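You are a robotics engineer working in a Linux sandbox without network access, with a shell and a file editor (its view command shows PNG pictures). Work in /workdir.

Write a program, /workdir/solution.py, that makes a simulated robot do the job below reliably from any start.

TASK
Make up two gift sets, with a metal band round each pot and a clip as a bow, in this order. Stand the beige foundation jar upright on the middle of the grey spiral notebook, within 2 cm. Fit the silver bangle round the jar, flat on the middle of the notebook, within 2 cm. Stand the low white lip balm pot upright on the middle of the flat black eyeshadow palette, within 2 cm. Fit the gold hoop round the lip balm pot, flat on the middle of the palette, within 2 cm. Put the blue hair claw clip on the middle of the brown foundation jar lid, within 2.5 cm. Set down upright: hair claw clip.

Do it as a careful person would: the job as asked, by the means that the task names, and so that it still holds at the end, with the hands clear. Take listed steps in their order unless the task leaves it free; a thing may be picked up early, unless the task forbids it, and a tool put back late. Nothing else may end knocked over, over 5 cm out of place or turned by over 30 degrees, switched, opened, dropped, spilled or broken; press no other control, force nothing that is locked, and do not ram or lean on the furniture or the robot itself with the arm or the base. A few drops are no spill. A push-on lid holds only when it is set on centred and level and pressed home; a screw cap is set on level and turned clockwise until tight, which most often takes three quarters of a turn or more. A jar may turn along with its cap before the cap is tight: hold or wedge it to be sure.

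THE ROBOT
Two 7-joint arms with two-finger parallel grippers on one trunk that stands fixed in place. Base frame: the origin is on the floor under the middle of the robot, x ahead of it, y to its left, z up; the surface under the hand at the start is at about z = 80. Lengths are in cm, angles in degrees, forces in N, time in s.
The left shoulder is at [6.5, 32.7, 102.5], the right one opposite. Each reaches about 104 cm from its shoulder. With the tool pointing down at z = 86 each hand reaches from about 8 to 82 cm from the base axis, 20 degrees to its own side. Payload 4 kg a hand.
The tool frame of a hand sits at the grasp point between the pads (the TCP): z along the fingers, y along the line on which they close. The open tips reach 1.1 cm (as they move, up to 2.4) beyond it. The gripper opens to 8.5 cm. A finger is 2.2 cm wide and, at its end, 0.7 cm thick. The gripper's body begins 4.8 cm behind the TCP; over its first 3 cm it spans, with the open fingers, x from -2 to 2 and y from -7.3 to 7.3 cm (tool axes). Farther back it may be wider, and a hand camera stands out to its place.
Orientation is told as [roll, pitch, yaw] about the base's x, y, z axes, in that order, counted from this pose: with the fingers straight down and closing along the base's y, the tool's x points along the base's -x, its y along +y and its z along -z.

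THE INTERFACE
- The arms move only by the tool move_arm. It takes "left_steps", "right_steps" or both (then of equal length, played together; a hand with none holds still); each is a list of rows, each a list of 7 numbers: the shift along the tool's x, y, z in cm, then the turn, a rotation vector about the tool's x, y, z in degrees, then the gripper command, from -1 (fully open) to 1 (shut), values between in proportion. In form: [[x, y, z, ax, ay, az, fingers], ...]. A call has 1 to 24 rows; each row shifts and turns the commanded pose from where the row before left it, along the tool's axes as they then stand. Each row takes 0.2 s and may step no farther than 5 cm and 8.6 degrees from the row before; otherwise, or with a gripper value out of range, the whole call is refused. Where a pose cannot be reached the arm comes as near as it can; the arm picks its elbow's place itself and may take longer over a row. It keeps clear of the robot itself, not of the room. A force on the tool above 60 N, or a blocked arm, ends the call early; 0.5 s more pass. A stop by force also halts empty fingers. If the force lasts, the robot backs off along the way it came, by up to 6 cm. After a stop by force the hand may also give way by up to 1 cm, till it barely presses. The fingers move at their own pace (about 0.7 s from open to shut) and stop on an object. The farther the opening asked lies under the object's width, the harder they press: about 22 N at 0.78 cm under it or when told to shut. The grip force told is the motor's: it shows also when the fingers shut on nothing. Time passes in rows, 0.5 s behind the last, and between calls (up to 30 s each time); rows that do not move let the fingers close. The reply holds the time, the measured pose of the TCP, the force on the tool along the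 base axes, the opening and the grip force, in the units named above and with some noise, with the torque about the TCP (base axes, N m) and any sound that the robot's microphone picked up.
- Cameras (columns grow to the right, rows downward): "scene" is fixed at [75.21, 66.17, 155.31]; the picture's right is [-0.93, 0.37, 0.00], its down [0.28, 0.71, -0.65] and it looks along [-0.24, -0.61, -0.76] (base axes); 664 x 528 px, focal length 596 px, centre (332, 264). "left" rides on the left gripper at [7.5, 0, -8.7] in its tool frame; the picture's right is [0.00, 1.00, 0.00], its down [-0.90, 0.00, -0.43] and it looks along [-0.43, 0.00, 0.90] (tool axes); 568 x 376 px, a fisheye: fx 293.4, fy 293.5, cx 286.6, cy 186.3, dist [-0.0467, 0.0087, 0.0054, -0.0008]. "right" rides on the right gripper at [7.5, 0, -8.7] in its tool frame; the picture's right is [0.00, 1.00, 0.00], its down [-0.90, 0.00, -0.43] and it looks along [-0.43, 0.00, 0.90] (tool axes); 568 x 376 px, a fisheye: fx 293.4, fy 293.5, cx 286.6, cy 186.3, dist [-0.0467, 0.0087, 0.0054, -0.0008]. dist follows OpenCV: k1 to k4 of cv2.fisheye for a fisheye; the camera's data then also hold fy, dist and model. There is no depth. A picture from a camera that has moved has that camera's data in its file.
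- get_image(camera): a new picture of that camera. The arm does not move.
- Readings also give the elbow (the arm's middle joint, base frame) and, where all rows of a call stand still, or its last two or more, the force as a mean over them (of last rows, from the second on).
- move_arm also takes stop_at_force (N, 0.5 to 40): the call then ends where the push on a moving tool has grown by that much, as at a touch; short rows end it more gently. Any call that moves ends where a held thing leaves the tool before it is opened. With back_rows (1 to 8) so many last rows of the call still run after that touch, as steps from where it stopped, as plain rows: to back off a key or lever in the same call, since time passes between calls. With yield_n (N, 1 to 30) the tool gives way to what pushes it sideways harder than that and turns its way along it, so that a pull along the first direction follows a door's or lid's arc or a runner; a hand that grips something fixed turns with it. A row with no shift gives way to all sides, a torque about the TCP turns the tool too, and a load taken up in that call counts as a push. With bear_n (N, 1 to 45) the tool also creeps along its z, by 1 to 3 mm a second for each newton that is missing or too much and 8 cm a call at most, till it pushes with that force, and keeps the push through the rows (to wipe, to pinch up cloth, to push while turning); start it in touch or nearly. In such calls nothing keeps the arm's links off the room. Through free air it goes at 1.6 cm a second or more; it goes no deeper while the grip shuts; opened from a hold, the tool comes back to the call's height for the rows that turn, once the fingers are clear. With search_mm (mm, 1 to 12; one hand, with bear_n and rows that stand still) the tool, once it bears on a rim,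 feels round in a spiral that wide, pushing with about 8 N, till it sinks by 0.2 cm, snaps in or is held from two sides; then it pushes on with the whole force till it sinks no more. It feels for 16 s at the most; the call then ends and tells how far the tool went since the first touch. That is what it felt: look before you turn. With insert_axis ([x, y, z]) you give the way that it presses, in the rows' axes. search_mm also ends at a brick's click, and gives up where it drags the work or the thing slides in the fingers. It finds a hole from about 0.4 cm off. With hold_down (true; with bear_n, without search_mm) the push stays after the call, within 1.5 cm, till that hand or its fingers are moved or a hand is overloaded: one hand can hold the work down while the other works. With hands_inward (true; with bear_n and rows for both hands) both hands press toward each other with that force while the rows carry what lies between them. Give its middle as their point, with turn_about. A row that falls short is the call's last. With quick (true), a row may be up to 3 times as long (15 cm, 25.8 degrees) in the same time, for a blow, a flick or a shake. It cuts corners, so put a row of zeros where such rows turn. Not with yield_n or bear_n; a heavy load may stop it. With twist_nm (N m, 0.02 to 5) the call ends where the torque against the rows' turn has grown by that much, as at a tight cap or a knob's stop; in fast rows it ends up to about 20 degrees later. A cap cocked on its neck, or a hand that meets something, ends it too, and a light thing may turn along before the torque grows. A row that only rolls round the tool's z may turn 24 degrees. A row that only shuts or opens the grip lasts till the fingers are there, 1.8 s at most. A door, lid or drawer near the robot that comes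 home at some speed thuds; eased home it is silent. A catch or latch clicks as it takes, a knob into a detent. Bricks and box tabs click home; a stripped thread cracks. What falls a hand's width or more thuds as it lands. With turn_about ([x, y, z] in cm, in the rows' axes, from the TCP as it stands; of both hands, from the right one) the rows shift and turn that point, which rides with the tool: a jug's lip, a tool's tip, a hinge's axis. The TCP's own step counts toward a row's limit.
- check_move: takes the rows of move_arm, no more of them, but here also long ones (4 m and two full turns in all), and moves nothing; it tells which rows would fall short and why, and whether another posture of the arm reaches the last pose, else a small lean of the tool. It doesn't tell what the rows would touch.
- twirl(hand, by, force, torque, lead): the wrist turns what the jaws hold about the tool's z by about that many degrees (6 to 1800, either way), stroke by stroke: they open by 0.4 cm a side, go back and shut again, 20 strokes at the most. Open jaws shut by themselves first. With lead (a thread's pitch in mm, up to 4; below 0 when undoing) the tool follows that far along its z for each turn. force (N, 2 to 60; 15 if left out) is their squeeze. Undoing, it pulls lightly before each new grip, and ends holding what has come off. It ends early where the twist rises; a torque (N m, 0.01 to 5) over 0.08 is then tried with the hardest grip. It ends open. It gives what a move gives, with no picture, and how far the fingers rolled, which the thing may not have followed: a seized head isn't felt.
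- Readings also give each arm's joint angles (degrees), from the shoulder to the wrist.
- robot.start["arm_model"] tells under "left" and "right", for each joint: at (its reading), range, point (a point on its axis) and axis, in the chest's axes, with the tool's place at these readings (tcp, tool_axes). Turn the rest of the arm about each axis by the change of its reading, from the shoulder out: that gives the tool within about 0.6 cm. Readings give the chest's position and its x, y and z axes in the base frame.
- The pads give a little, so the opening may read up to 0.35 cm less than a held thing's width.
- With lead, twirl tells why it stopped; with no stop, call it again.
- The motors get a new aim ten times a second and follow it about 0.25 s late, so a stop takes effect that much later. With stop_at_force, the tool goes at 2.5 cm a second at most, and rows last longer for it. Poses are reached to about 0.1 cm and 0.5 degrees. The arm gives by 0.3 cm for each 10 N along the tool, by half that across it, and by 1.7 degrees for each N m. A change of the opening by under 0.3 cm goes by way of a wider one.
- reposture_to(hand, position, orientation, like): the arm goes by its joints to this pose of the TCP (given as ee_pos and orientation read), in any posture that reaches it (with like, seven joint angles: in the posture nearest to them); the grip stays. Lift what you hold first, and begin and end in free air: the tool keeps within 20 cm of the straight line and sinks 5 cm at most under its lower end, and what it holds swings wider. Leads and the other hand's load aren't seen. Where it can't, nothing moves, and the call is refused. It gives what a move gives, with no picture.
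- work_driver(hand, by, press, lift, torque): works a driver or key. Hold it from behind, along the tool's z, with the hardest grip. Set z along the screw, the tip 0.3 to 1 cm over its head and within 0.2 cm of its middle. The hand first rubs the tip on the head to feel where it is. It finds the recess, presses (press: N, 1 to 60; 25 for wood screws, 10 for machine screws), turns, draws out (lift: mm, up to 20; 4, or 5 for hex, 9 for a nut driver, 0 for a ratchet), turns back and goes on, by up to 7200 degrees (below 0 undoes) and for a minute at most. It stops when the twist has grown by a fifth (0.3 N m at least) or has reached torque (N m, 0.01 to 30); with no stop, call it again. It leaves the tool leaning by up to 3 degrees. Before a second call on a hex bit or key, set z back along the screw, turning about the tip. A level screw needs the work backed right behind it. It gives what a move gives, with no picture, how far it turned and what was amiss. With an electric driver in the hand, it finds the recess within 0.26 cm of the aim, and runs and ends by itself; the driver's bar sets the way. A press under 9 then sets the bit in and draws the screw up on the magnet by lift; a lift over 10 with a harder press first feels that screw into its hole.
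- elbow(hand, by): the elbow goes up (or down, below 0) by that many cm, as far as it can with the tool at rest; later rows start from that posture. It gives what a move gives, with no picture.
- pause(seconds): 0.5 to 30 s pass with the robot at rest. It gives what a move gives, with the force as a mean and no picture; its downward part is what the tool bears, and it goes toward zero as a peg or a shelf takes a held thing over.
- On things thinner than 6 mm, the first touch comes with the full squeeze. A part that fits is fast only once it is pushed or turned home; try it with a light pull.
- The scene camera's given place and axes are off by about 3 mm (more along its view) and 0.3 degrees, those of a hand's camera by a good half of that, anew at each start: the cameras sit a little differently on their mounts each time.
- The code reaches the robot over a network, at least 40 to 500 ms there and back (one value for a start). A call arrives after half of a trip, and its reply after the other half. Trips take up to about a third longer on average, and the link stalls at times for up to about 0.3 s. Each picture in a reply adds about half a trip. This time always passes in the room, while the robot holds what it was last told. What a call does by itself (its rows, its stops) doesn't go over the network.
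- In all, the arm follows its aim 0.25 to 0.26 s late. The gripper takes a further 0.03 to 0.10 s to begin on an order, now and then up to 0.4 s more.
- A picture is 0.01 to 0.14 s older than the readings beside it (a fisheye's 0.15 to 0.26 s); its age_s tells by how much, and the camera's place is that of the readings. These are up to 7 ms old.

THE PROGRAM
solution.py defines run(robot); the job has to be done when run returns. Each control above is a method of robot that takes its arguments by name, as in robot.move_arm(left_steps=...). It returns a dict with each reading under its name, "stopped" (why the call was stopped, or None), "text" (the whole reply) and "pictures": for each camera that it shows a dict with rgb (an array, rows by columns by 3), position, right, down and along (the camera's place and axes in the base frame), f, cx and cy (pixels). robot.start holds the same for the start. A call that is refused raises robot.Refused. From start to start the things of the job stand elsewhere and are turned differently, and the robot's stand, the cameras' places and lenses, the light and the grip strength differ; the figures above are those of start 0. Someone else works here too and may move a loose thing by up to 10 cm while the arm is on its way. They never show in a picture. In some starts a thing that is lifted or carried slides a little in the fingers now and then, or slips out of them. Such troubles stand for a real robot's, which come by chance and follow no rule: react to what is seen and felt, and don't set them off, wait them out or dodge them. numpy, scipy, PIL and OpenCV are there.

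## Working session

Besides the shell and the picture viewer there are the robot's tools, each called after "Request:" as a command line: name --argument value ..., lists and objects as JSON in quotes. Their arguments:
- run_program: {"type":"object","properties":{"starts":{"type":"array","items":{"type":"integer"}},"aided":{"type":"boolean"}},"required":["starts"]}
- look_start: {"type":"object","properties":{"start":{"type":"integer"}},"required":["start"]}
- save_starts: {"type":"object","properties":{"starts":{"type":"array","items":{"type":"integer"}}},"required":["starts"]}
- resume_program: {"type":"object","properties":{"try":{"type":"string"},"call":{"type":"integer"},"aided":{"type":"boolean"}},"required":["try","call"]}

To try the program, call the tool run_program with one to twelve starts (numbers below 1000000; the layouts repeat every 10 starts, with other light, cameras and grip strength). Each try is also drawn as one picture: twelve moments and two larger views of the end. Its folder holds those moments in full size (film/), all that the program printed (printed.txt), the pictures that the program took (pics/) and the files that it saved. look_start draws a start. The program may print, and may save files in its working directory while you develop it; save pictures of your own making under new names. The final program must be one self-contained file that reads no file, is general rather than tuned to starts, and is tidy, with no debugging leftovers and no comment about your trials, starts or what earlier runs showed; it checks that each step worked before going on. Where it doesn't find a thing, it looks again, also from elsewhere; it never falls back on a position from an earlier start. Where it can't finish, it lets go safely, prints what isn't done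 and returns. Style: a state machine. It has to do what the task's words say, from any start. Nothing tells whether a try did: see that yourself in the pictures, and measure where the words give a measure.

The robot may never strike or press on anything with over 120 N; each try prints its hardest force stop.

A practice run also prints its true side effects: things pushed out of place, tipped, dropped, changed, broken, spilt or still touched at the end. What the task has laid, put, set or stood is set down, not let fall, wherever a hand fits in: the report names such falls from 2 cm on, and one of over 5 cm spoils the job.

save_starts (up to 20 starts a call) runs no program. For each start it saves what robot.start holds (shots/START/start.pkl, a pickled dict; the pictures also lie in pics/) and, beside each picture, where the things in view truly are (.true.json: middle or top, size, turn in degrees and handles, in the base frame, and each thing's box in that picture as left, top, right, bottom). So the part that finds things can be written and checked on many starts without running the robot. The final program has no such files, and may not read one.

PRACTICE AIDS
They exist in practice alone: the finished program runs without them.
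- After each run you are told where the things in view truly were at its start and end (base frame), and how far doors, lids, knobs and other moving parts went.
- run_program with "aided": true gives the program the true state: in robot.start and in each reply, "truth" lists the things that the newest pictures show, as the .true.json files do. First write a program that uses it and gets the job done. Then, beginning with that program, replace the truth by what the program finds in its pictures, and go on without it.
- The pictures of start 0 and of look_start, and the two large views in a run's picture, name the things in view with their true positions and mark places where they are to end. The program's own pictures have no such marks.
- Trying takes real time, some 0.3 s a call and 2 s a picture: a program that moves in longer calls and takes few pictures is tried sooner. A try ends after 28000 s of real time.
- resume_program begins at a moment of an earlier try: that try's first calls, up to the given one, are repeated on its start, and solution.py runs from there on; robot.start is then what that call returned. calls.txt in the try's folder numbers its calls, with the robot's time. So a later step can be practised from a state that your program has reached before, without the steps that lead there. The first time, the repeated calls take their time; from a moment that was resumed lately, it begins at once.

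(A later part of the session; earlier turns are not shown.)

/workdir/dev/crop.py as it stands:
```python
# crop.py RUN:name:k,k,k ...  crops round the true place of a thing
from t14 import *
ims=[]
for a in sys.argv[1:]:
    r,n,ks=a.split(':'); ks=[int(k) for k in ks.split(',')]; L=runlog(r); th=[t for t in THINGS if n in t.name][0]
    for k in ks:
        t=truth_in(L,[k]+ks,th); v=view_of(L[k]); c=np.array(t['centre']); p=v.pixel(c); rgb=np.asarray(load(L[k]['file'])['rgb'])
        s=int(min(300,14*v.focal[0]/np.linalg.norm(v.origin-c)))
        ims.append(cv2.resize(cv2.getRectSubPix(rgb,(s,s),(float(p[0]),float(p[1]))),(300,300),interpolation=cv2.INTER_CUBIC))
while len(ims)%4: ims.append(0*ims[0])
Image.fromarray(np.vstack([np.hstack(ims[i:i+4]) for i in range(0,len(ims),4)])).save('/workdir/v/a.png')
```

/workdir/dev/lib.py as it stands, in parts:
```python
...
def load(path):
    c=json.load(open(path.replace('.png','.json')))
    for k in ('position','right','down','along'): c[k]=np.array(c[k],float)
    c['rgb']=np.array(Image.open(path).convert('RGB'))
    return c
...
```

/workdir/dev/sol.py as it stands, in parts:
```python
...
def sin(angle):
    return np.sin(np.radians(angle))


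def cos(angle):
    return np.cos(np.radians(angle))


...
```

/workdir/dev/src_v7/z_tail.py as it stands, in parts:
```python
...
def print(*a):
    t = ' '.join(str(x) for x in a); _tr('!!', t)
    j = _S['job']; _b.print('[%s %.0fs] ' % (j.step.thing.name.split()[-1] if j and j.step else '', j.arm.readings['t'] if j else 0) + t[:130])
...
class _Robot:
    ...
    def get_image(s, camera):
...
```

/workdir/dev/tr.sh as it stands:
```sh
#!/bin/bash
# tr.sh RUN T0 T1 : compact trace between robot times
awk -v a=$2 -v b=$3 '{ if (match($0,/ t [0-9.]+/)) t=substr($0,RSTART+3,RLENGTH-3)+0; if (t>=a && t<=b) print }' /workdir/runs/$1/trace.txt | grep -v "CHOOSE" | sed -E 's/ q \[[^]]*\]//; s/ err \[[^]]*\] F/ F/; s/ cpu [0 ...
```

Request:
run_program --starts '[130,131,132,134,135,136]' --aided true

```text
start 130: the program ran to its end; ended at 495 s after 241 calls; force stops 0; side effects: none; picture: runs/025_start130/film.png
truly, at the start (base frame, cm): foundation jar middle [73.5, 33.9, 82.8], turned -120.0 degrees; spiral notebook middle [48.5, -1.7, 80.7], turned -135.0 degrees; bangle middle [63.3, 7.4, 80.2], turned -65.0 degrees; lip balm pot middle [71.6, 29.3, 81.1], turned -125.0 degrees; eyeshadow palette middle [54.9, 15.9, 80.4], turned 67.0 degrees; hoop earring middle [72.7, 2.1, 80.2], turned -64.0 degrees; hair claw clip middle [66.5, 16.6, 81.6], turned -125.0 degrees; foundation jar lid middle [73.5, 33.9, 84.7], turned -120.0 degrees; notebook cover middle [49.2, -1.8, 81.0], turned to -0.0 degrees (shut 0.0, open 180.0); perfume bottle cap middle [67.2, 24.4, 85.9], turned -120.0 degrees; eyeshadow palette lid middle [55.0, 15.9, 81.3], turned to -0.0 degrees (shut 0.0, open 120.0); hair cream tube middle [75.7, 24.4,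 96.7], turned -117.0 degrees; perfume bottle middle [67.2, 24.4, 83.1], turned -120.0 degrees; lip balm pot lid middle [71.6, 29.3, 82.1], turned -125.0 degrees; hair claw clip middle [68.9, 20.1, 81.2], turned -147.0 degrees; hair claw jaw middle [67.6, 15.9, 81.4], turned to -0.0 degrees (shut 0.0, open 50.0)
truly, at the end (base frame, cm): foundation jar middle [49.0, -1.6, 83.9], turned -104.0 degrees; spiral notebook middle [48.5, -1.7, 80.7], turned -135.0 degrees; bangle middle [48.7, -1.6, 81.3], turned -72.0 degrees; lip balm pot middle [54.9, 16.3, 82.6], turned -125.0 degrees; eyeshadow palette middle [54.9, 15.9, 80.4], turned 67.0 degrees; hoop earring middle [54.8, 16.2, 81.7], turned 46.0 degrees; hair claw clip middle [49.0, -0.6, 88.7], turned 172.0 degrees; foundation jar lid middle [49.0, -1.6, 85.8], turned -104.0 degrees; lip balm pot lid middle [54.9, 16.3, 83.6], turned -125.0 degrees; eyeshadow palette lid middle [54.9, 15.9, 81.3], turned to -0.0 degrees (shut 0.0, open 120.0); perfume bottle cap middle [67.2, 24.4, 85.9], turned -120.0 degrees; perfume bottle middle [67.2, 24.4, 83.1], turned -120.0 degrees; hair cream tube middle [75.7, 24.4, 96.7], turned -117.0 degrees; hair claw jaw middle [48.8, -1.9, 88.5], turned to -0.0 degrees (shut 0.0, open 50.0); hair claw clip middle [68.9, 20.1, 81.2], turned -147.0 degrees; hair claw jaw middle [69.4, 19.2, 80.9], turned to -0.0 degrees (shut 0.0, open 50.0)
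truly, parts that move: notebook cover turns from 0 (shut) to 180 (open) degrees: -0 at the start, -0 to -0 on the way, -0 at the end; eyeshadow palette lid turns from 0 (shut) to 120 (open) degrees: -0 at the start, -0 to -0 on the way, -0 at the end; hair claw jaw turns from 0 (shut) to 50 (open) degrees: -0 at the start, -0 to -0 on the way, -0 at the end; hair claw jaw turns from 0 (shut) to 50 (open) degrees: -0 at the start, -0 to -0 on the way, -0 at the end; hair claw jaw turns from 0 (shut) to 50 (open) degrees: -0 at the start, -0 to -0 on the way, -0 at the end; hair claw jaw turns from 0 (shut) to 50 (open) degrees: -0 at the start, -0 to -0 on the way, -0 at the end; hair claw jaw turns from 0 (shut) to 50 (open) degrees: -0 at the start, -0 to -0 on the way, -0 at the end; trinket box lid turns from 0 (shut) to 110 (open) degrees: 21.8 at the start, 21.8 to 21.8 on the way, 21.8 at the end
[bangle 152s] Setback in CARRY: test drop
[hoop 294s] Setback in CARRY: test drop
[clip 494s] Both gift sets are made up.

start 131: the program ran to its end; ended at 1707 s after 725 calls; force stops 0; side effects: claw blue tipped; bangle tipped; picture: runs/025_start131/film.png
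truly, at the start (base frame, cm): foundation jar middle [77.0, 37.4, 82.8], turned -120.0 degrees; spiral notebook middle [54.4, 1.8, 80.7], turned -139.0 degrees; bangle middle [82.3, 0.7, 80.2], turned 25.0 degrees; lip balm pot middle [75.1, 32.8, 81.1], turned -125.0 degrees; eyeshadow palette middle [59.0, 21.6, 80.4], turned -135.0 degrees; hoop earring middle [74.8, 9.9, 80.2], turned -29.0 degrees; hair claw clip middle [70.1, 20.1, 81.6], turned -125.0 degrees; foundation jar lid middle [77.0, 37.4, 84.7], turned -120.0 degrees; perfume bottle cap middle [70.7, 28.0, 85.9], turned -120.0 degrees; eyeshadow palette lid middle [59.0, 21.6, 81.3], turned to -0.0 degrees (shut 0.0, open 120.0); perfume bottle middle [70.7, 28.0, 83.1], turned -120.0 degrees; hair cream tube middle [79.2, 27.9, 96.7], turned -117.0 degrees; notebook cover middle [55.1, 1.6, 81.0], turned to -0.0 degrees (shut 0.0, open 180.0); lip balm pot lid middle [75.1, 32.8, 82.1], turned -125.0 degrees; hair claw clip middle [72.4, 23.6, 81.2], turned -147.0 degrees; hair claw jaw middle [73.0, 22.7, 80.9], turned to -0.0 degrees (shut 0.0, open 50.0)
truly, at the end (base frame, cm): foundation jar middle [54.6, 1.5, 83.9], turned -162.0 degrees; spiral notebook middle [54.5, 1.7, 80.7], turned -139.0 degrees; bangle middle [55.6, 1.3, 85.4], turned 15.0 degrees; lip balm pot middle [59.0, 21.5, 82.6], turned -128.0 degrees; eyeshadow palette middle [59.0, 21.6, 80.4], turned -135.0 degrees; hoop earring middle [59.0, 21.4, 81.7], turned -1.0 degrees; hair claw clip middle [60.3, -2.5, 82.9], turned 51.0 degrees; foundation jar lid middle [54.6, 1.5, 85.8], turned -162.0 degrees; lip balm pot lid middle [59.0, 21.5, 83.6], turned -128.0 degrees; eyeshadow palette lid middle [59.0, 21.6,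 81.3], turned to -0.0 degrees (shut 0.0, open 120.0); perfume bottle cap middle [70.7, 28.0, 85.9], turned -120.0 degrees; perfume bottle middle [70.7, 28.0, 83.1], turned -120.0 degrees; hair cream tube middle [79.2, 27.9, 96.7], turned -117.0 degrees; notebook cover middle [55.2, 1.5, 81.0], turned to -0.0 degrees (shut 0.0, open 180.0); hair claw jaw middle [73.0, 22.7, 80.9], turned to -0.0 degrees (shut 0.0, open 50.0); lipstick cap middle [77.3, 22.5, 85.0], turned -115.0 degrees
truly, parts that move: eyeshadow palette lid turns from 0 (shut) to 120 (open) degrees: -0 at the start, -0 to -0 on the way, -0 at the end; notebook cover turns from 0 (shut) to 180 (open) degrees: -0 at the start, -0 to -0 on the way, -0 at the end; hair claw jaw turns from 0 (shut) to 50 (open) degrees: -0 at the start, -0 to -0 on the way, -0 at the end; hair claw jaw turns from 0 (shut) to 50 (open) degrees: -0 at the start, -0 to -0 on the way, -0 at the end; hair claw jaw turns from 0 (shut) to 50 (open) degrees: -0 at the start, -0 to -0 on the way, -0 at the end; hair claw jaw turns from 0 (shut) to 50 (open) degrees: -0 at the start, -0 to -0 on the way, -0 at the end; hair claw jaw turns from 0 (shut) to 50 (open) degrees: -0 at the start, -0 to -0 on the way, -0 at the end; trinket box lid turns from 0 (shut) to 110 (open) degrees: 21.8 at the start, 21.8 to 21.8 on the way, 21.8 at the end
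[bangle 140s] Setback in APPROACH: the bangle is no longer where it was
[bangle 192s] Setback in CARRY: test drop
[bangle 326s] Setback in APPROACH: the bangle is no longer where it was
[bangle 439s] Setback in FIND: the bangle is not to be seen
[bangle 575s] Setback in GRIP: the fingers missed the bangle
[bangle 688s] Setback in FIND: the bangle is not to be seen
[bangle 820s] Setback in APPROACH: the bangle is no longer where it was
[bangle 947s] Setback in GRIP: the fingers missed the bangle
[hoop 1036s] Setback in CARRY: test drop
[clip 1220s] Setback in GRIP: the fingers missed the hair claw clip
[clip 1266s] Setback in GRIP: the fingers missed the hair claw clip
[clip 1314s] Setback in GRIP: the fingers missed the hair claw clip
[clip 1360s] Setback in GRIP: the fingers missed the hair claw clip
[clip 1405s] Setback in GRIP: the fingers missed the hair claw clip
[clip 1450s] Setback in GRIP: the fingers missed the hair claw clip
[clip 1498s] Setback in GRIP: the fingers met something beside the hair claw clip
[clip 1545s] Setback in GRIP: the fingers missed the hair claw clip
[clip 1596s] Setback in GRIP: the fingers met something beside the hair claw clip
[clip 1640s] Setback in GRIP: the fingers met something beside the hair claw clip
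[clip 1690s] Setback in GRIP: the fingers missed the hair claw clip
[clip 1707s] Not done: fit the bangle round the jar.
[clip 1707s] Not done: put the hair claw clip on the lid of the jar.

start 132: the program ran to its end; ended at 437 s after 215 calls; force stops 0; side effects: none; picture: runs/025_start132/film.png
truly, at the start (base frame, cm): foundation jar middle [77.0, 30.3, 82.8], turned -120.0 degrees; spiral notebook middle [52.0, -5.2, 80.7], turned -135.0 degrees; bangle middle [71.0, 3.4, 80.2], turned 124.0 degrees; lip balm pot middle [75.1, 25.7, 81.1], turned -125.0 degrees; eyeshadow palette middle [57.6, 9.8, 80.4], turned -46.0 degrees; hoop earring middle [80.5, -0.9, 80.2], turned 22.0 degrees; hair claw clip middle [70.1, 13.1, 81.6], turned -125.0 degrees; foundation jar lid middle [77.0, 30.3, 84.7], turned -120.0 degrees; notebook cover middle [52.7, -5.3, 81.0], turned to -0.0 degrees (shut 0.0, open 180.0); eyeshadow palette lid middle [57.6, 9.8, 81.3], turned to -0.0 degrees (shut 0.0, open 120.0); hair claw jaw middle [71.1, 12.3, 81.4], turned to -0.0 degrees (shut 0.0, open 50.0); perfume bottle cap middle [70.7, 20.9, 85.9], turned -120.0 degrees; hair claw jaw middle [73.0, 15.6, 80.9], turned to -0.0 degrees (shut 0.0, open 50.0); hair claw clip middle [72.4, 16.5, 81.2], turned -147.0 degrees; hair claw jaw middle [76.8, 10.8, 81.0], turned to -0.0 degrees (shut 0.0, open 50.0); hair claw clip middle [76.3, 11.7, 81.3], turned -150.0 degrees
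truly, at the end (base frame, cm): foundation jar middle [52.6, -5.1, 83.9], turned -164.0 degrees; spiral notebook middle [52.0, -5.2, 80.7], turned -135.0 degrees; bangle middle [52.4, -5.2, 81.3], turned -81.0 degrees; lip balm pot middle [57.4, 10.0, 82.6], turned -126.0 degrees; eyeshadow palette middle [57.6, 9.8, 80.4], turned -46.0 degrees; hoop earring middle [57.4, 10.1, 81.7], turned 45.0 degrees; hair claw clip middle [52.5, -4.3, 88.7], turned 166.0 degrees; foundation jar lid middle [52.6, -5.1, 85.8], turned -164.0 degrees; lip balm pot lid middle [57.4, 10.0, 83.6], turned -126.0 degrees; eyeshadow palette lid middle [57.6, 9.8, 81.3], turned to -0.0 degrees (shut 0.0, open 120.0); perfume bottle cap middle [70.7, 20.9, 85.9], turned -120.0 degrees; hair claw jaw middle [52.2, -5.6, 88.5], turned to -0.0 degrees (shut 0.0, open 50.0); perfume bottle middle [70.7, 20.9, 83.1], turned -120.0 degrees; hair cream tube middle [79.2, 20.8, 96.7], turned -117.0 degrees; notebook cover middle [52.7, -5.3, 81.0], turned to -0.0 degrees (shut 0.0, open 180.0); hair claw clip middle [72.4, 16.5, 81.2], turned -147.0 degrees
truly, parts that move: notebook cover turns from 0 (shut) to 180 (open) degrees: -0 at the start, -0 to -0 on the way, -0 at the end; eyeshadow palette lid turns from 0 (shut) to 120 (open) degrees: -0 at the start, -0 to -0 on the way, -0 at the end; hair claw jaw turns from 0 (shut) to 50 (open) degrees: -0 at the start, -0 to -0 on the way, -0 at the end; hair claw jaw turns from 0 (shut) to 50 (open) degrees: -0 at the start, -0 to -0 on the way, -0 at the end; hair claw jaw turns from 0 (shut) to 50 (open) degrees: -0 at the start, -0 to -0 on the way, -0 at the end; hair claw jaw turns from 0 (shut) to 50 (open) degrees: -0 at the start,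 -0 to -0 on the way, -0 at the end; trinket box lid turns from 0 (shut) to 110 (open) degrees: 21.8 at the start, 21.8 to 21.8 on the way, 21.8 at the end; hair cream tube flip lid turns from 0 (shut) to 150 (open) degrees: -0 at the start, -0 to -0 on the way, -0 at the end
[bangle 148s] Setback in CARRY: test drop
[hoop 299s] Setback in CARRY: test drop
[clip 437s] Both gift sets are made up.

start 134: the program ran to its end; ended at 411 s after 216 calls; force stops 0; side effects: none; picture: runs/025_start134/film.png
truly, at the start (base frame, cm): foundation jar middle [77.0, 30.3, 82.8], turned -120.0 degrees; spiral notebook middle [61.4, -14.3, 80.7], turned 132.0 degrees; bangle middle [65.8, 5.0, 80.2], turned -135.0 degrees; lip balm pot middle [75.1, 25.7, 81.1], turned -125.0 degrees; eyeshadow palette middle [61.1, 13.4, 80.4], turned -139.0 degrees; hoop earring middle [78.7, -1.8, 80.2], turned -32.0 degrees; hair claw clip middle [70.1, 13.1, 81.6], turned -125.0 degrees; foundation jar lid middle [77.0, 30.3, 84.7], turned -120.0 degrees; perfume bottle cap middle [70.7, 20.9, 85.9], turned -120.0 degrees; eyeshadow palette lid middle [61.1, 13.5, 81.3], turned to -0.0 degrees (shut 0.0, open 120.0); perfume bottle middle [70.7, 20.9, 83.1], turned -120.0 degrees; hair cream tube middle [79.2, 20.8, 96.7], turned -117.0 degrees; notebook cover middle [61.2, -15.0, 81.0], turned to -0.0 degrees (shut 0.0, open 180.0); lip balm pot lid middle [75.1, 25.7, 82.1], turned -125.0 degrees; hair claw clip middle [72.4, 16.5, 81.2], turned -147.0 degrees; hair claw jaw middle [71.1, 12.3, 81.4], turned to -0.0 degrees (shut 0.0, open 50.0)
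truly, at the end (base frame, cm): foundation jar middle [61.4, -15.5, 83.9], turned -122.0 degrees; spiral notebook middle [61.4, -14.3, 80.7], turned 132.0 degrees; bangle middle [61.3, -15.7, 81.3], turned -99.0 degrees; lip balm pot middle [61.2, 13.3, 82.6], turned -124.0 degrees; eyeshadow palette middle [61.1, 13.4, 80.4], turned -139.0 degrees; hoop earring middle [61.0, 13.3, 81.7], turned 0.0 degrees; hair claw clip middle [61.5, -14.9, 88.7], turned 164.0 degrees; foundation jar lid middle [61.4, -15.5, 85.8], turned -122.0 degrees; lip balm pot lid middle [61.2, 13.3, 83.6], turned -124.0 degrees; eyeshadow palette lid middle [61.1, 13.5, 81.3], turned to -0.0 degrees (shut 0.0, open 120.0); perfume bottle cap middle [70.7, 20.9, 85.9], turned -120.0 degrees; perfume bottle middle [70.7, 20.9, 83.1], turned -120.0 degrees; hair claw jaw middle [61.1, -16.2, 88.5], turned to -0.0 degrees (shut 0.0, open 50.0); hair cream tube middle [79.2, 20.8, 96.7], turned -117.0 degrees; hair claw clip middle [72.4, 16.5, 81.2], turned -147.0 degrees; hair claw jaw middle [73.0, 15.6, 80.9], turned to -0.0 degrees (shut 0.0, open 50.0)
truly, parts that move: eyeshadow palette lid turns from 0 (shut) to 120 (open) degrees: -0 at the start, -0 to -0 on the way, -0 at the end; notebook cover turns from 0 (shut) to 180 (open) degrees: -0 at the start, -0 to -0 on the way, -0 at the end; hair claw jaw turns from 0 (shut) to 50 (open) degrees: -0 at the start, -0 to -0 on the way, -0 at the end; hair claw jaw turns from 0 (shut) to 50 (open) degrees: -0 at the start, -0 to -0 on the way, -0 at the end; hair claw jaw turns from 0 (shut) to 50 (open) degrees: -0 at the start, -0 to -0 on the way, -0 at the end; hair claw jaw turns from 0 (shut) to 50 (open) degrees: -0 at the start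, -0 to -0 on the way, -0 at the end; hair claw jaw turns from 0 (shut) to 50 (open) degrees: -0 at the start, -0 to -0 on the way, -0 at the end; trinket box lid turns from 0 (shut) to 110 (open) degrees: 21.8 at the start, 21.8 to 21.8 on the way, 21.8 at the end
[bangle 122s] Setback in APPROACH: the bangle is no longer where it was
[bangle 176s] Setback in CARRY: test drop
[hoop 310s] Setback in CARRY: test drop
[clip 411s] Both gift sets are made up.

start 135: the program ran to its end; ended at 689 s after 322 calls; force stops 0; side effects: bangle was dropped, not set down; picture: runs/025_start135/film.png
truly, at the start (base frame, cm): foundation jar middle [73.5, 33.9, 82.8], turned -120.0 degrees; spiral notebook middle [48.5, -1.7, 80.7], turned -135.0 degrees; bangle middle [60.6, 7.4, 80.2], turned 61.0 degrees; lip balm pot middle [71.6, 29.3, 81.1], turned -125.0 degrees; eyeshadow palette middle [55.5, 18.0, 80.4], turned -135.0 degrees; hoop earring middle [74.6, -4.9, 80.2], turned -166.0 degrees; hair claw clip middle [66.6, 16.6, 81.6], turned -125.0 degrees; foundation jar lid middle [73.5, 33.9, 84.7], turned -120.0 degrees; eyeshadow palette lid middle [55.5, 18.0, 81.3], turned to -0.0 degrees (shut 0.0, open 120.0); perfume bottle cap middle [67.2, 24.4, 85.9], turned -120.0 degrees; perfume bottle middle [67.2, 24.4, 83.1], turned -120.0 degrees; hair cream tube middle [75.7, 24.4, 96.7], turned -117.0 degrees; lip balm pot lid middle [71.6, 29.3, 82.1], turned -125.0 degrees; hair claw clip middle [68.9, 20.0, 81.2], turned -147.0 degrees; hair claw jaw middle [67.6, 15.8, 81.4], turned to -0.0 degrees (shut 0.0, open 50.0); hair claw jaw middle [69.4, 19.1, 80.9], turned to -0.0 degrees (shut 0.0, open 50.0)
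truly, at the end (base frame, cm): foundation jar middle [49.3, -1.9, 83.9], turned -104.0 degrees; spiral notebook middle [48.5, -1.7, 80.7], turned -135.0 degrees; bangle middle [49.4, -1.7, 81.3], turned 64.0 degrees; lip balm pot middle [55.3, 17.9, 82.6], turned -127.0 degrees; eyeshadow palette middle [55.2, 17.8, 80.4], turned -135.0 degrees; hoop earring middle [55.2, 17.8, 81.7], turned 104.0 degrees; hair claw clip middle [49.5, -1.4, 88.7], turned 171.0 degrees; foundation jar lid middle [49.3, -1.9, 85.8], turned -104.0 degrees; lip balm pot lid middle [55.3, 17.9, 83.6], turned -127.0 degrees; eyeshadow palette lid middle [55.2, 17.9, 81.3], turned to -0.0 degrees (shut 0.0, open 120.0); perfume bottle cap middle [67.2, 24.4, 85.9], turned -120.0 degrees; perfume bottle middle [67.2, 24.4, 83.1], turned -120.0 degrees; hair cream tube middle [75.7, 24.4, 96.7], turned -117.0 degrees; hair claw jaw middle [49.2, -2.7, 88.5], turned to -0.0 degrees (shut 0.0, open 50.0); hair claw clip middle [68.9, 20.0, 81.2], turned -147.0 degrees; hair claw jaw middle [69.4, 19.1, 80.9], turned to -0.0 degrees (shut 0.0, open 50.0)
truly, parts that move: eyeshadow palette lid turns from 0 (shut) to 120 (open) degrees: -0 at the start, -0 to -0 on the way, -0 at the end; hair claw jaw turns from 0 (shut) to 50 (open) degrees: -0 at the start, -0 to -0 on the way, -0 at the end; hair claw jaw turns from 0 (shut) to 50 (open) degrees: -0 at the start, -0 to -0 on the way, -0 at the end; hair claw jaw turns from 0 (shut) to 50 (open) degrees: -0 at the start, -0 to -0 on the way, -0 at the end; notebook cover turns from 0 (shut) to 180 (open) degrees: -0 at the start, -0 to -0 on the way, -0 at the end; hair claw jaw turns from 0 (shut) to 50 (open) degrees: -0 at the start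, -0 to -0 on the way, -0 at the end; hair claw jaw turns from 0 (shut) to 50 (open) degrees: -0 at the start, -0 to -0 on the way, -0 at the end; trinket box lid turns from 0 (shut) to 110 (open) degrees: 21.8 at the start, 21.8 to 21.8 on the way, 21.8 at the end
[bangle 143s] Setback in CARRY: test drop
[bangle 194s] Setback in LAY_DOWN: stopped in row 4 (left hand): the held thing left the tool; the commanded pose is now the measured one
[hoop 351s] Setback in CARRY: test drop
[hoop 455s] Setback in APPROACH: the hoop is no longer where it was
[hoop 506s] Setback in CARRY: stopped in row 11 (left hand): the held thing left the tool; the commanded pose is now the measured one
[clip 688s] Both gift sets are made up.

start 136: the program ran to its end; ended at 484 s after 209 calls; force stops 0; side effects: none; picture: runs/025_start136/film.png
truly, at the start (base frame, cm): foundation jar middle [69.9, 37.4, 82.8], turned -120.0 degrees; spiral notebook middle [54.1, -8.6, 80.7], turned 50.0 degrees; bangle middle [64.3, 10.1, 80.2], turned -8.0 degrees; lip balm pot middle [68.0, 32.8, 81.1], turned -125.0 degrees; eyeshadow palette middle [51.8, 18.7, 80.4], turned -49.0 degrees; hoop earring middle [74.5, 0.6, 80.2], turned 141.0 degrees; hair claw clip middle [63.0, 20.2, 81.6], turned -125.0 degrees; foundation jar lid middle [69.9, 37.4, 84.7], turned -120.0 degrees; perfume bottle cap middle [63.6, 28.0, 85.9], turned -120.0 degrees; notebook cover middle [53.3, -8.5, 81.0], turned to -0.0 degrees (shut 0.0, open 180.0); hair cream tube middle [72.1, 27.9, 96.7], turned -117.0 degrees; eyeshadow palette lid middle [51.7, 18.7, 81.3], turned to -0.0 degrees (shut 0.0, open 120.0); perfume bottle middle [63.6, 28.0, 83.1], turned -120.0 degrees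; lip balm pot lid middle [68.0, 32.8, 82.1], turned -125.0 degrees; lipstick cap middle [70.3, 22.5, 85.0], turned -115.0 degrees; hair claw clip middle [65.4, 23.6, 81.2], turned -147.0 degrees
truly, at the end (base frame, cm): foundation jar middle [53.3, -8.4, 83.9], turned -166.0 degrees; spiral notebook middle [54.1, -8.6, 80.7], turned 50.0 degrees; bangle middle [53.5, -8.4, 81.3], turned 90.0 degrees; lip balm pot middle [52.0, 18.8, 82.6], turned -128.0 degrees; eyeshadow palette middle [51.9, 18.3, 80.4], turned -49.0 degrees; hoop earring middle [51.8, 19.0, 81.7], turned 145.0 degrees; hair claw clip middle [53.6, -7.7, 88.7], turned 159.0 degrees; foundation jar lid middle [53.3, -8.4, 85.8], turned -166.0 degrees; lip balm pot lid middle [52.0, 18.8, 83.6], turned -128.0 degrees; eyeshadow palette lid middle [51.8, 18.3, 81.3], turned to -0.0 degrees (shut 0.0, open 120.0); perfume bottle cap middle [63.6, 28.0, 85.9], turned -120.0 degrees; hair cream tube middle [72.1, 27.9, 96.7], turned -117.0 degrees; perfume bottle middle [63.6, 28.0, 83.1], turned -120.0 degrees; hair claw clip middle [65.4, 23.6, 81.2], turned -147.0 degrees; hair claw jaw middle [65.9, 22.7, 80.9], turned to -0.0 degrees (shut 0.0, open 50.0); lipstick cap middle [70.3, 22.5, 85.0], turned -115.0 degrees
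truly, parts that move: notebook cover turns from 0 (shut) to 180 (open) degrees: -0 at the start, -0 to -0 on the way, -0 at the end; eyeshadow palette lid turns from 0 (shut) to 120 (open) degrees: -0 at the start, -0 to -0 on the way, -0 at the end; hair claw jaw turns from 0 (shut) to 50 (open) degrees: -0 at the start, -0 to -0 on the way, -0 at the end; hair claw jaw turns from 0 (shut) to 50 (open) degrees: -0 at the start, -0 to -0 on the way, -0 at the end; hair claw jaw turns from 0 (shut) to 50 (open) degrees: -0 at the start, -0 to -0 on the way, -0 at the end; hair claw jaw turns from 0 (shut) to 50 (open) degrees: -0 at the start, -0 to -0 on the way, -0 at the end; hair claw jaw turns from 0 (shut) to 50 (open) degrees: -0 at the start, -0 to -0 on the way, -0 at the end; trinket box lid turns from 0 (shut) to 110 (open) degrees: 21.8 at the start, 21.8 to 21.8 on the way, 21.8 at the end
[bangle 173s] Setback in CARRY: test drop
[hoop 348s] Setback in CARRY: test drop
[clip 484s] Both gift sets are made up.
```

```bash
cd /workdir/dev; for r in 130 132 134 135 136; do echo "--- $r"; awk '/DROP/{p=1} /== CHECK/{if(p)print; p=0} p' /workdir/runs/025_start$r/trace.txt | grep -E "DROP|see (bangle|hoop)|== (GRIP|PUT|LAY|CARRY|CHECK)|!!|grasp" | sed -E 's/ cpu [0-9]+//; s/ yaw [-0-9.]+//g; s/ z \[.*//' | cut -c1-100; done
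```

```text
--- 130
  DROP bangle d 0.0 z 88.6
!! Setback in CARRY: test drop
  see bangle OK 0.49 [48.91, -1.14, 81.1] lean 0 err [-0.09, 0.46] tilt 0
  grasp bangle [48.89, -0.79, 82.64] h-87 t40 cost 1.36
== GRIP bangle t 198.9
== PUT bangle t 203.2
== CHECK bangle t 209.8
  DROP hoop d 0.0 z 85.6
!! Setback in CARRY: test drop
  see hoop OK 0.47 [55.82, 15.69, 83.32] lean 39 err [-0.48, 0.19] tilt 37
  grasp hoop [55.82, 15.69, 83.87] h-34 t0 cost 0.43
== GRIP hoop t 337.9
== LAY_DOWN hoop t 341.9
  see hoop OK 0.67 [61.58, 10.61, 80.0] lean 0 err [-0.42, 0.11] tilt 0
  grasp hoop [61.58, 10.61, 81.55] h3 t0 cost 0.12
  see hoop OK 0.71 [61.53, 10.61, 80.0] lean 0 err [-0.47, 0.11] tilt 0
== GRIP hoop t 412.8
== CARRY hoop t 417.7
== PUT hoop t 423.9
== CHECK hoop t 432.2
--- 132
  DROP bangle d 0.0 z 88.6
!! Setback in CARRY: test drop
  see bangle OK 0.59 [54.97, -11.04, 81.1] lean 0 err [-0.43, 0.36] tilt 180
  grasp bangle [54.97, -11.04, 82.18] h-41 t0 cost 0.02
  see bangle OK 0.32 [54.97, -11.44, 81.1] lean 0 err [-0.43, -0.04] tilt 180
== GRIP bangle t 193.0
== CARRY bangle t 197.9
== PUT bangle t 204.8
== CHECK bangle t 215.2
  DROP hoop d 0.0 z 85.6
!! Setback in CARRY: test drop
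  see hoop OK 0.77 [73.3, -0.57, 80.0] lean 0 err [-0.5, 0.03] tilt 0
  grasp hoop [73.41, -0.6, 81.84] h-15 t20 cost 0.43
  see hoop OK 0.68 [73.4, -0.47, 80.0] lean 0 err [-0.4, 0.13] tilt 0
== GRIP hoop t 346.7
== CARRY hoop t 351.4
== CARRY hoop t 359.1
== PUT hoop t 364.4
== CHECK hoop t 372.9
--- 134
  DROP bangle d 0.0 z 88.6
!! Setback in CARRY: test drop
  see bangle OK 0.60 [54.59, -11.74, 81.1] lean 0 err [-0.11, -0.04] tilt 180
  grasp bangle [54.83, -12.05, 82.43] h-53 t15 cost 0.33
  see bangle OK 0.32 [54.49, -11.99, 81.1] lean 0 err [-0.21, -0.29] tilt 180
== GRIP bangle t 215.7
== CARRY bangle t 219.7
== PUT bangle t 226.1
== CHECK bangle t 234.8
  DROP hoop d 0.0 z 85.6
!! Setback in CARRY: test drop
  see hoop OK 0.47 [61.33, 13.29, 81.5] lean 0 err [0.13, 0.19] tilt 0
  grasp hoop [61.33, 13.29, 83.05] h-15 t0 cost 0.33
== GRIP hoop t 345.5
== PUT hoop t 349.9
== CHECK hoop t 355.5
--- 135
  DROP bangle d 0.0 z 88.6
!! Setback in CARRY: test drop
  see bangle OK 0.48 [48.99, -1.99, 81.64] lean 9 err [-0.21, 0.11] tilt 0
  grasp bangle [49.86, -0.74, 82.32] h-124 t10 cost 1.22
== GRIP bangle t 187.6
== LAY_DOWN bangle t 191.7
!! Setback in LAY_DOWN: stopped in row 4 (left hand): the held thing left the tool; the commanded po
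  see bangle OK 0.51 [48.74, -1.46, 81.1] lean 0 err [-0.06, 0.34] tilt 0
  grasp bangle [48.4, -1.38, 82.64] h-13 t40 cost 1.09
== GRIP bangle t 236.1
== PUT bangle t 239.9
== CHECK bangle t 246.1
  DROP hoop d 0.0 z 85.6
!! Setback in CARRY: test drop
  see hoop OK 0.65 [58.55, 13.45, 80.98] lean 20 err [-0.05, 0.15] tilt 17
  grasp hoop [58.83, 13.16, 81.68] h-45 t10 cost 0.52
== GRIP hoop t 392.7
== LAY_DOWN hoop t 396.8
  see hoop OK 0.73 [60.95, 10.6, 80.0] lean 0 err [-0.15, 0.1] tilt 0
  grasp hoop [60.95, 10.6, 81.55] h-19 t0 cost 0.09
!! Setback in APPROACH: the hoop is no longer where it was
  see hoop OK 0.72 [61.08, 4.83, 80.0] lean 0 err [-0.12, 0.13] tilt 0
  grasp hoop [61.08, 4.83, 81.55] h39 t0 cost 0.23
  see hoop OK 0.62 [61.03, 4.58, 80.0] lean 0 err [-0.17, -0.12] tilt 0
== GRIP hoop t 497.1
== CARRY hoop t 501.7
!! Setback in CARRY: stopped in row 11 (left hand): the held thing left the tool; the commanded pose
  see hoop OK 0.47 [57.49, 16.09, 82.2] lean 49 err [-0.31, 0.19] tilt 55
  grasp hoop [58.69, 14.9, 82.72] h-43 t-20 cost 1.73
== GRIP hoop t 544.2
== LAY_DOWN hoop t 548.2
  see hoop OK 0.75 [61.25, 11.15, 80.0] lean 0 err [-0.15, 0.05] tilt 0
  grasp hoop [61.25, 11.15, 81.55] h7 t0 cost 0.20
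  see hoop OK 0.63 [61.15, 11.1, 80.0] lean 0 err [-0.25, 0.0] tilt 0
== GRIP hoop t 610.4
== CARRY hoop t 615.5
== PUT hoop t 622.6
== CHECK hoop t 631.6
--- 136
  DROP bangle d 0.0 z 88.6
!! Setback in CARRY: test drop
  see bangle OK 0.65 [48.67, -2.45, 81.1] lean 0 err [-0.13, 0.25] tilt 180
  grasp bangle [48.67, -2.45, 82.18] h-31 t0 cost 0.03
  see bangle OK 0.29 [48.37, -2.6, 81.1] lean 0 err [-0.43, 0.1] tilt 180
== GRIP bangle t 222.6
== CARRY bangle t 228.7
== PUT bangle t 238.0
== CHECK bangle t 250.0
  DROP hoop d 0.0 z 85.6
!! Setback in CARRY: test drop
  see hoop OK 0.43 [52.0, 19.04, 81.5] lean 0 err [-0.1, 0.24] tilt 0
  grasp hoop [52.0, 19.04, 83.05] h-3 t0 cost 0.22
== GRIP hoop t 389.6
== GRIP hoop t 398.1
== PUT hoop t 403.4
== CHECK hoop t 411.5
```

```bash
cd /workdir/dev; ./tr.sh 025_start131 186 330 160 | grep -v "^  mv" | head -40; python3 - <<'E'
import json
L=json.load(open('/workdir/runs/025_start131/log.json'))
for k,e in enumerate(L[:40]):
    for t in e['seen']:
        if t['name']=='bangle' and k>17: print(k,e['tag'],t['centre'],t.get('tilt'),t.get('foot_top_z'))
E
```

```text
== RECOVER bangle t 192.3
== FIND bangle t 194.8
  pic 18
  pic 19
  pic 20
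  see spiral notebook OK 0.60 [55.2, 1.5, 80.0] yaw 131 lean 0 err [0.1, -0.1] tilt None yaw None z None
  see foundation jar OK 0.50 [54.9, 1.53, 81.1] yaw -43 lean 0 err [0.1, 0.03] tilt 0 yaw -162.0 z [81.1, 86.7]
  see bangle no 0.29 [52.69, -0.84, 81.1] yaw 0 lean 0 err [-3.11, -2.04] tilt 60 yaw 16.0 z [81.2, 89.6]
  pic 21
  see bangle no 0.30 [47.31, 2.86, 81.1] yaw 0 lean 0 err [-8.49, 1.66] tilt 60 yaw 16.0 z [81.2, 89.6]
  pic 22
  see bangle no 0.23 [54.47, 1.94, 82.2] yaw 0 lean 18 err [-1.33, 0.74] tilt 60 yaw 16.0 z [81.2, 89.6]
  pic 23
  pic 24
  pic 25
  pic 26
  pic 27
  pic 28
  pic 29
  see bangle no 0.20 [52.85, -0.87, 81.1] yaw 0 lean 0 err [-2.95, -2.07] tilt 60 yaw 16.0 z [81.2, 89.6]
== APPROACH bangle t 313.2
  grasp bangle [47.31, 2.86, 82.18] h-15 t0 cost 0.06 yaw 0
  pic 30
!! Setback in APPROACH: the bangle is no longer where it was
== RECOVER bangle t 325.7
== FIND bangle t 329.9
18 find bangle [55.8, 1.2, 85.4] 60 [81.2, 89.6]
19 find bangle [55.8, 1.2, 85.4] 60 [81.2, 89.6]
20 find bangle [55.8, 1.2, 85.4] 60 [81.2, 89.6]
21 find bangle [55.8, 1.2, 85.4] 60 [81.2, 89.6]
22 find bangle [55.8, 1.2, 85.4] 60 [81.2, 89.6]
23 find bangle [55.8, 1.2, 85.4] 60 [81.2, 89.6]
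24 find bangle [55.8, 1.2, 85.4] 60 [81.2, 89.6]
25 find bangle [55.8, 1.2, 85.4] 60 [81.2, 89.6]
26 find bangle [55.8, 1.2, 85.4] 60 [81.2, 89.6]
27 find bangle [55.8, 1.2, 85.4] 60 [81.2, 89.6]
28 find bangle [55.8, 1.2, 85.4] 60 [81.2, 89.6]
29 find bangle [55.8, 1.2, 85.4] 60 [81.2, 89.6]
30 approach bangle [55.8, 1.2, 85.4] 60 [81.2, 89.6]
31 find bangle [55.8, 1.2, 85.4] 60 [81.2, 89.6]
32 find bangle [55.8, 1.2, 85.4] 60 [81.2, 89.6]
33 find bangle [55.8, 1.2, 85.4] 60 [81.2, 89.6]
34 find bangle [55.8, 1.2, 85.4] 60 [81.2, 89.6]
35 find bangle [55.8, 1.2, 85.4] 60 [81.2, 89.6]
36 find bangle [55.8, 1.2, 85.4] 60 [81.2, 89.6]
37 find bangle [55.8, 1.2, 85.4] 60 [81.2, 89.6]
38 find bangle [55.8, 1.2, 85.4] 60 [81.2, 89.6]
39 find bangle [55.8, 1.2, 85.4] 60 [81.2, 89.6]
```

```bash
cd /workdir/dev; ./tr.sh 025_start135 186 196 170; echo; ./tr.sh 025_start135 234 247 150; echo; ./tr.sh 025_start130 197 210 150; python3 crop.py 025_start131:bangle:18,19,20,21,22,24,26,30
```

```text
== GRIP bangle t 187.6
  mv 2  t 188.7 [49.81, -0.98, 83.87] h-125 t10 F [0.1, 0.5, -0.3] w 8.53 0.2  
  mv 4 s3 t 190.4 [49.87, -0.94, 82.38] h-125 t10 F [0.5, 0.0, 1.6] w 8.53 0.0 STOP4 the force on the tool changed by as much as was asked; the commanded p 
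  mv 1  t 191.7 [49.93, -0.96, 82.84] h-125 t10 F [-0.7, 1.1, 7.5] w 7.24 22.2  
== LAY_DOWN bangle t 191.7
  mv 7  t 194.0 [49.81, -1.06, 84.75] h-125 t10 F [-0.5, -0.3, 0.6] w 5.93 0.0 STOP4 the held thing left the tool; the commanded pose is now the measured o 
!! Setback in LAY_DOWN: STOP4 the held thing left the tool; the commanded pose is now the measured one
== RECOVER bangle t 194.0

== GRIP bangle t 236.1
  mv 2  t 237.2 [48.49, -1.27, 84.04] h-13 t40 F [-0.3, -0.6, -0.1] w 8.52 0.0  
  mv 4 s3 t 238.8 [48.46, -1.35, 82.61] h-13 t40 F [1.3, 1.0, 1.2] w 8.52 0.1 STOP4 the force on the tool changed by as much as was asked; the command
  mv 1  t 239.9 [48.5, -1.36, 82.99] h-13 t40 F [-1.7, 1.8, 6.7] w 7.22 21.9  
== PUT bangle t 239.9
  mv 3  t 241.2 [48.98, -1.64, 85.18] h-13 t40 F [0.6, 0.7, -0.6] w 7.22 21.8  
  mv 3 s3 t 242.5 [49.0, -1.66, 83.86] h-13 t40 F [-0.1, -0.4, -0.4] w 7.22 22.0  
  mv 3 s3 t 243.8 [48.91, -1.63, 83.14] h-13 t40 F [0.2, -0.2, -0.1] w 7.22 22.3  
  mv 1  t 244.8 [48.96, -1.66, 83.18] h-13 t40 F [0.2, 0.7, 0.4] w 8.51 0.1  
  mv 3  t 246.1 [48.94, -1.58, 86.26] h-13 t40 F [0.1, 0.4, 0.3] w 8.51 0.0  
== CHECK bangle t 246.1

  mv 2  t 197.2 [49.03, -0.82, 85.65] h-87 t40 F [-0.4, -0.1, -0.2] w 8.51 0.0  
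== GRIP bangle t 198.9
  mv 2  t 200.1 [48.97, -0.83, 84.12] h-87 t40 F [0.7, 0.2, -1.3] w 8.51 0.0  
  mv 4 s3 t 201.8 [48.9, -0.86, 82.62] h-87 t40 F [0.9, 0.5, 1.2] w 8.51 0.5 STOP4 the force on the tool changed by as much as was asked; the commande
  mv 1  t 203.2 [48.83, -0.84, 83.0] h-87 t40 F [-2.1, 3.0, 8.6] w 7.21 39.6  
== PUT bangle t 203.2
  mv 3  t 204.5 [48.73, -0.92, 85.0] h-87 t40 F [0.3, 0.0, -0.6] w 7.21 40.0  
  mv 3 s3 t 205.9 [48.61, -0.92, 83.81] h-87 t40 F [-0.2, 0.4, 0.1] w 7.21 40.1  
  mv 3 s3 t 207.2 [48.71, -0.92, 83.21] h-87 t40 F [1.3, -0.1, 0.6] w 7.21 39.6  
  mv 1  t 208.4 [48.69, -0.93, 83.2] h-87 t40 F [-0.3, 0.8, 1.5] w 8.53 0.0  
  mv 3  t 209.8 [48.77, -0.89, 86.07] h-87 t40 F [0.5, 0.4, -0.1] w 8.53 0.1  
== CHECK bangle t 209.8
```

View /workdir/v/a.png

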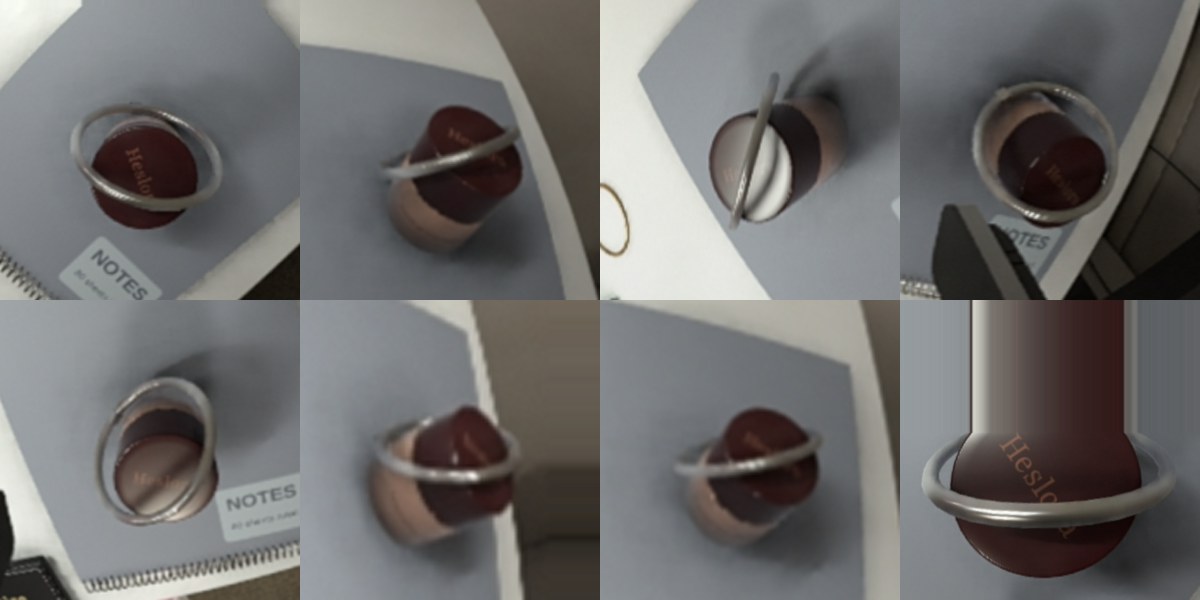

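```bash
cd /workdir/dev; grep -n -E "23[0-9]\.[0-9]|24[0-1]\.[0-9]" /workdir/runs/025_start135/calls.txt | cut -c1-120 | head -20
cat > /workdir/solution.py <<'E'
import numpy as np
H = 2.0
def run(robot):
    g = 1 - 2 * 5.9 / 8.5
    def up(h, g):
        n = int(np.ceil(abs(h) / 0.8)); t = np.radians(40)
        r = robot.move_arm(left_steps=[[h / n * np.sin(t), 0, -h / n * np.cos(t), 0, 0, 0, g]] * n)
        print(r['left_ee_pos'], r['left_width'], r['stopped'])
    print(robot.start['left_ee_pos'], robot.start['left_width'])
    up(H, g)
    r = robot.get_image(camera='scene')
    print([(t['centre'], t.get('tilt')) for t in r.get('truth', []) if t['name'] == 'bangle'])
    up(0.2 - H, g)
    robot.move_arm(left_steps=[[0, 0, 0, 0, 0, 0, -1]])
    up(10, -1)
E
```

```text
107:107 232.4 s move_arm
108:108 233.5 s move_arm
109:109 236.1 s elbow
110:110 237.2 s move_arm
111:111 238.8 s move_arm
112:112 239.9 s move_arm
113:113 241.2 s move_arm
```

Request:
resume_program --try "025_start135" --call 112 --aided true

```text
start 135: the program ran to its end; ended at 246 s after 5 calls; force stops 0; side effects: bangle was dropped, not set down; picture: runs/026_start135/film.png
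truly, at the start (base frame, cm): foundation jar middle [73.5, 33.9, 82.8], turned -120.0 degrees; spiral notebook middle [48.5, -1.7, 80.7], turned -135.0 degrees; bangle middle [60.6, 7.4, 80.2], turned 61.0 degrees; lip balm pot middle [71.6, 29.3, 81.1], turned -125.0 degrees; eyeshadow palette middle [55.5, 18.0, 80.4], turned -135.0 degrees; hoop earring middle [74.6, -4.9, 80.2], turned -166.0 degrees; hair claw clip middle [66.6, 16.6, 81.6], turned -125.0 degrees; foundation jar lid middle [73.5, 33.9, 84.7], turned -120.0 degrees; eyeshadow palette lid middle [55.5, 18.0, 81.3], turned to -0.0 degrees (shut 0.0, open 120.0); perfume bottle cap middle [67.2, 24.4, 85.9], turned -120.0 degrees; perfume bottle middle [67.2, 24.4, 83.1], turned -120.0 degrees; hair cream tube middle [75.7, 24.4, 96.7], turned -117.0 degrees; lip balm pot lid middle [71.6, 29.3, 82.1], turned -125.0 degrees; hair claw clip middle [68.9, 20.0, 81.2], turned -147.0 degrees; hair claw jaw middle [67.6, 15.8, 81.4], turned to -0.0 degrees (shut 0.0, open 50.0); hair claw jaw middle [69.4, 19.1, 80.9], turned to -0.0 degrees (shut 0.0, open 50.0)
truly, at the end (base frame, cm): foundation jar middle [49.4, -2.0, 83.9], turned -104.0 degrees; spiral notebook middle [48.5, -1.7, 80.7], turned -135.0 degrees; bangle middle [49.1, -1.5, 81.3], turned 61.0 degrees; lip balm pot middle [71.6, 29.3, 81.1], turned -125.0 degrees; eyeshadow palette middle [55.5, 18.0, 80.4], turned -135.0 degrees; hoop earring middle [74.6, -4.9, 80.2], turned -166.0 degrees; hair claw clip middle [66.6, 16.6, 81.6], turned -125.0 degrees; foundation jar lid middle [49.4, -2.0, 85.8], turned -104.0 degrees; notebook cover middle [49.2, -1.8, 81.0], turned to -0.0 degrees (shut 0.0, open 180.0); eyeshadow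 palette lid middle [55.5, 18.0, 81.3], turned to -0.0 degrees (shut 0.0, open 120.0); hair claw jaw middle [67.6, 15.8, 81.4], turned to -0.0 degrees (shut 0.0, open 50.0); hair claw jaw middle [73.2, 14.3, 81.0], turned to -0.0 degrees (shut 0.0, open 50.0); hair claw jaw middle [69.4, 19.1, 80.9], turned to -0.0 degrees (shut 0.0, open 50.0); hair claw clip middle [72.7, 15.3, 81.3], turned -150.0 degrees; hair claw clip middle [68.9, 20.0, 81.2], turned -147.0 degrees; perfume bottle cap middle [67.2, 24.4, 85.9], turned -120.0 degrees
truly, parts that move: eyeshadow palette lid turns from 0 (shut) to 120 (open) degrees: -0 at the start, -0 to -0 on the way, -0 at the end; hair claw jaw turns from 0 (shut) to 50 (open) degrees: -0 at the start, -0 to -0 on the way, -0 at the end; hair claw jaw turns from 0 (shut) to 50 (open) degrees: -0 at the start, -0 to -0 on the way, -0 at the end; hair claw jaw turns from 0 (shut) to 50 (open) degrees: -0 at the start, -0 to -0 on the way, -0 at the end; notebook cover turns from 0 (shut) to 180 (open) degrees: -0 at the start, -0 to -0 on the way, -0 at the end; hair claw jaw turns from 0 (shut) to 50 (open) degrees: -0 at the start, -0 to -0 on the way, -0 at the end; hair claw jaw turns from 0 (shut) to 50 (open) degrees: -0 at the start, -0 to -0 on the way, -0 at the end; trinket box lid turns from 0 (shut) to 110 (open) degrees: 21.8 at the start, 21.8 to 21.8 on the way, 21.8 at the end
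[48.31, -1.22, 82.99] 7.22
[48.25, -1.28, 84.8] 7.22 None
[([49.0, -1.5, 83.1], 0)]
[48.33, -1.3, 83.01] 7.22 None
[48.13, -1.28, 92.9] 8.53 None
```

```bash
cd /workdir; sed -i 's/^H = 2.0/H = 8.0/' solution.py
```

```text
(no output)
```

Request:
resume_program --try "025_start135" --call 112 --aided true

```text
start 135: the program ran to its end; ended at 249 s after 5 calls; force stops 0; side effects: bangle was dropped, not set down; picture: runs/027_start135/film.png
truly, at the start (base frame, cm): foundation jar middle [73.5, 33.9, 82.8], turned -120.0 degrees; spiral notebook middle [48.5, -1.7, 80.7], turned -135.0 degrees; bangle middle [60.6, 7.4, 80.2], turned 61.0 degrees; lip balm pot middle [71.6, 29.3, 81.1], turned -125.0 degrees; eyeshadow palette middle [55.5, 18.0, 80.4], turned -135.0 degrees; hoop earring middle [74.6, -4.9, 80.2], turned -166.0 degrees; hair claw clip middle [66.6, 16.6, 81.6], turned -125.0 degrees; foundation jar lid middle [73.5, 33.9, 84.7], turned -120.0 degrees; eyeshadow palette lid middle [55.5, 18.0, 81.3], turned to -0.0 degrees (shut 0.0, open 120.0); perfume bottle cap middle [67.2, 24.4, 85.9], turned -120.0 degrees; perfume bottle middle [67.2, 24.4, 83.1], turned -120.0 degrees; hair cream tube middle [75.7, 24.4, 96.7], turned -117.0 degrees; lip balm pot lid middle [71.6, 29.3, 82.1], turned -125.0 degrees; hair claw clip middle [68.9, 20.0, 81.2], turned -147.0 degrees; hair claw jaw middle [67.6, 15.8, 81.4], turned to -0.0 degrees (shut 0.0, open 50.0); hair claw jaw middle [69.4, 19.1, 80.9], turned to -0.0 degrees (shut 0.0, open 50.0)
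truly, at the end (base frame, cm): foundation jar middle [49.4, -2.0, 83.9], turned -104.0 degrees; spiral notebook middle [48.5, -1.7, 80.7], turned -135.0 degrees; bangle middle [49.1, -1.5, 81.3], turned 61.0 degrees; lip balm pot middle [71.6, 29.3, 81.1], turned -125.0 degrees; eyeshadow palette middle [55.5, 18.0, 80.4], turned -135.0 degrees; hoop earring middle [74.6, -4.9, 80.2], turned -166.0 degrees; hair claw clip middle [66.6, 16.6, 81.6], turned -125.0 degrees; foundation jar lid middle [49.4, -2.0, 85.8], turned -104.0 degrees; notebook cover middle [49.2, -1.8, 81.0], turned to -0.0 degrees (shut 0.0, open 180.0); eyeshadow palette lid middle [55.5, 18.0, 81.3], turned to -0.0 degrees (shut 0.0, open 120.0); hair claw jaw middle [67.6, 15.8, 81.4], turned to -0.0 degrees (shut 0.0, open 50.0); hair claw jaw middle [73.2, 14.3, 81.0], turned to -0.0 degrees (shut 0.0, open 50.0); hair claw jaw middle [69.4, 19.1, 80.9], turned to -0.0 degrees (shut 0.0, open 50.0); hair claw clip middle [72.7, 15.3, 81.3], turned -150.0 degrees; hair claw clip middle [68.9, 20.0, 81.2], turned -147.0 degrees; perfume bottle cap middle [67.2, 24.4, 85.9], turned -120.0 degrees
truly, parts that move: eyeshadow palette lid turns from 0 (shut) to 120 (open) degrees: -0 at the start, -0 to -0 on the way, -0 at the end; hair claw jaw turns from 0 (shut) to 50 (open) degrees: -0 at the start, -0 to -0 on the way, -0 at the end; hair claw jaw turns from 0 (shut) to 50 (open) degrees: -0 at the start, -0 to -0 on the way, -0 at the end; notebook cover turns from 0 (shut) to 180 (open) degrees: -0 at the start, -0 to -0 on the way, -0 at the end; hair claw jaw turns from 0 (shut) to 50 (open) degrees: -0 at the start, -0 to -0 on the way, -0 at the end
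[48.31, -1.22, 82.99] 7.22
[48.34, -1.27, 90.68] 7.22 None
[([49.1, -1.5, 89.0], 0)]
[48.32, -1.28, 82.97] 7.22 None
[48.21, -1.24, 92.82] 8.53 None
```

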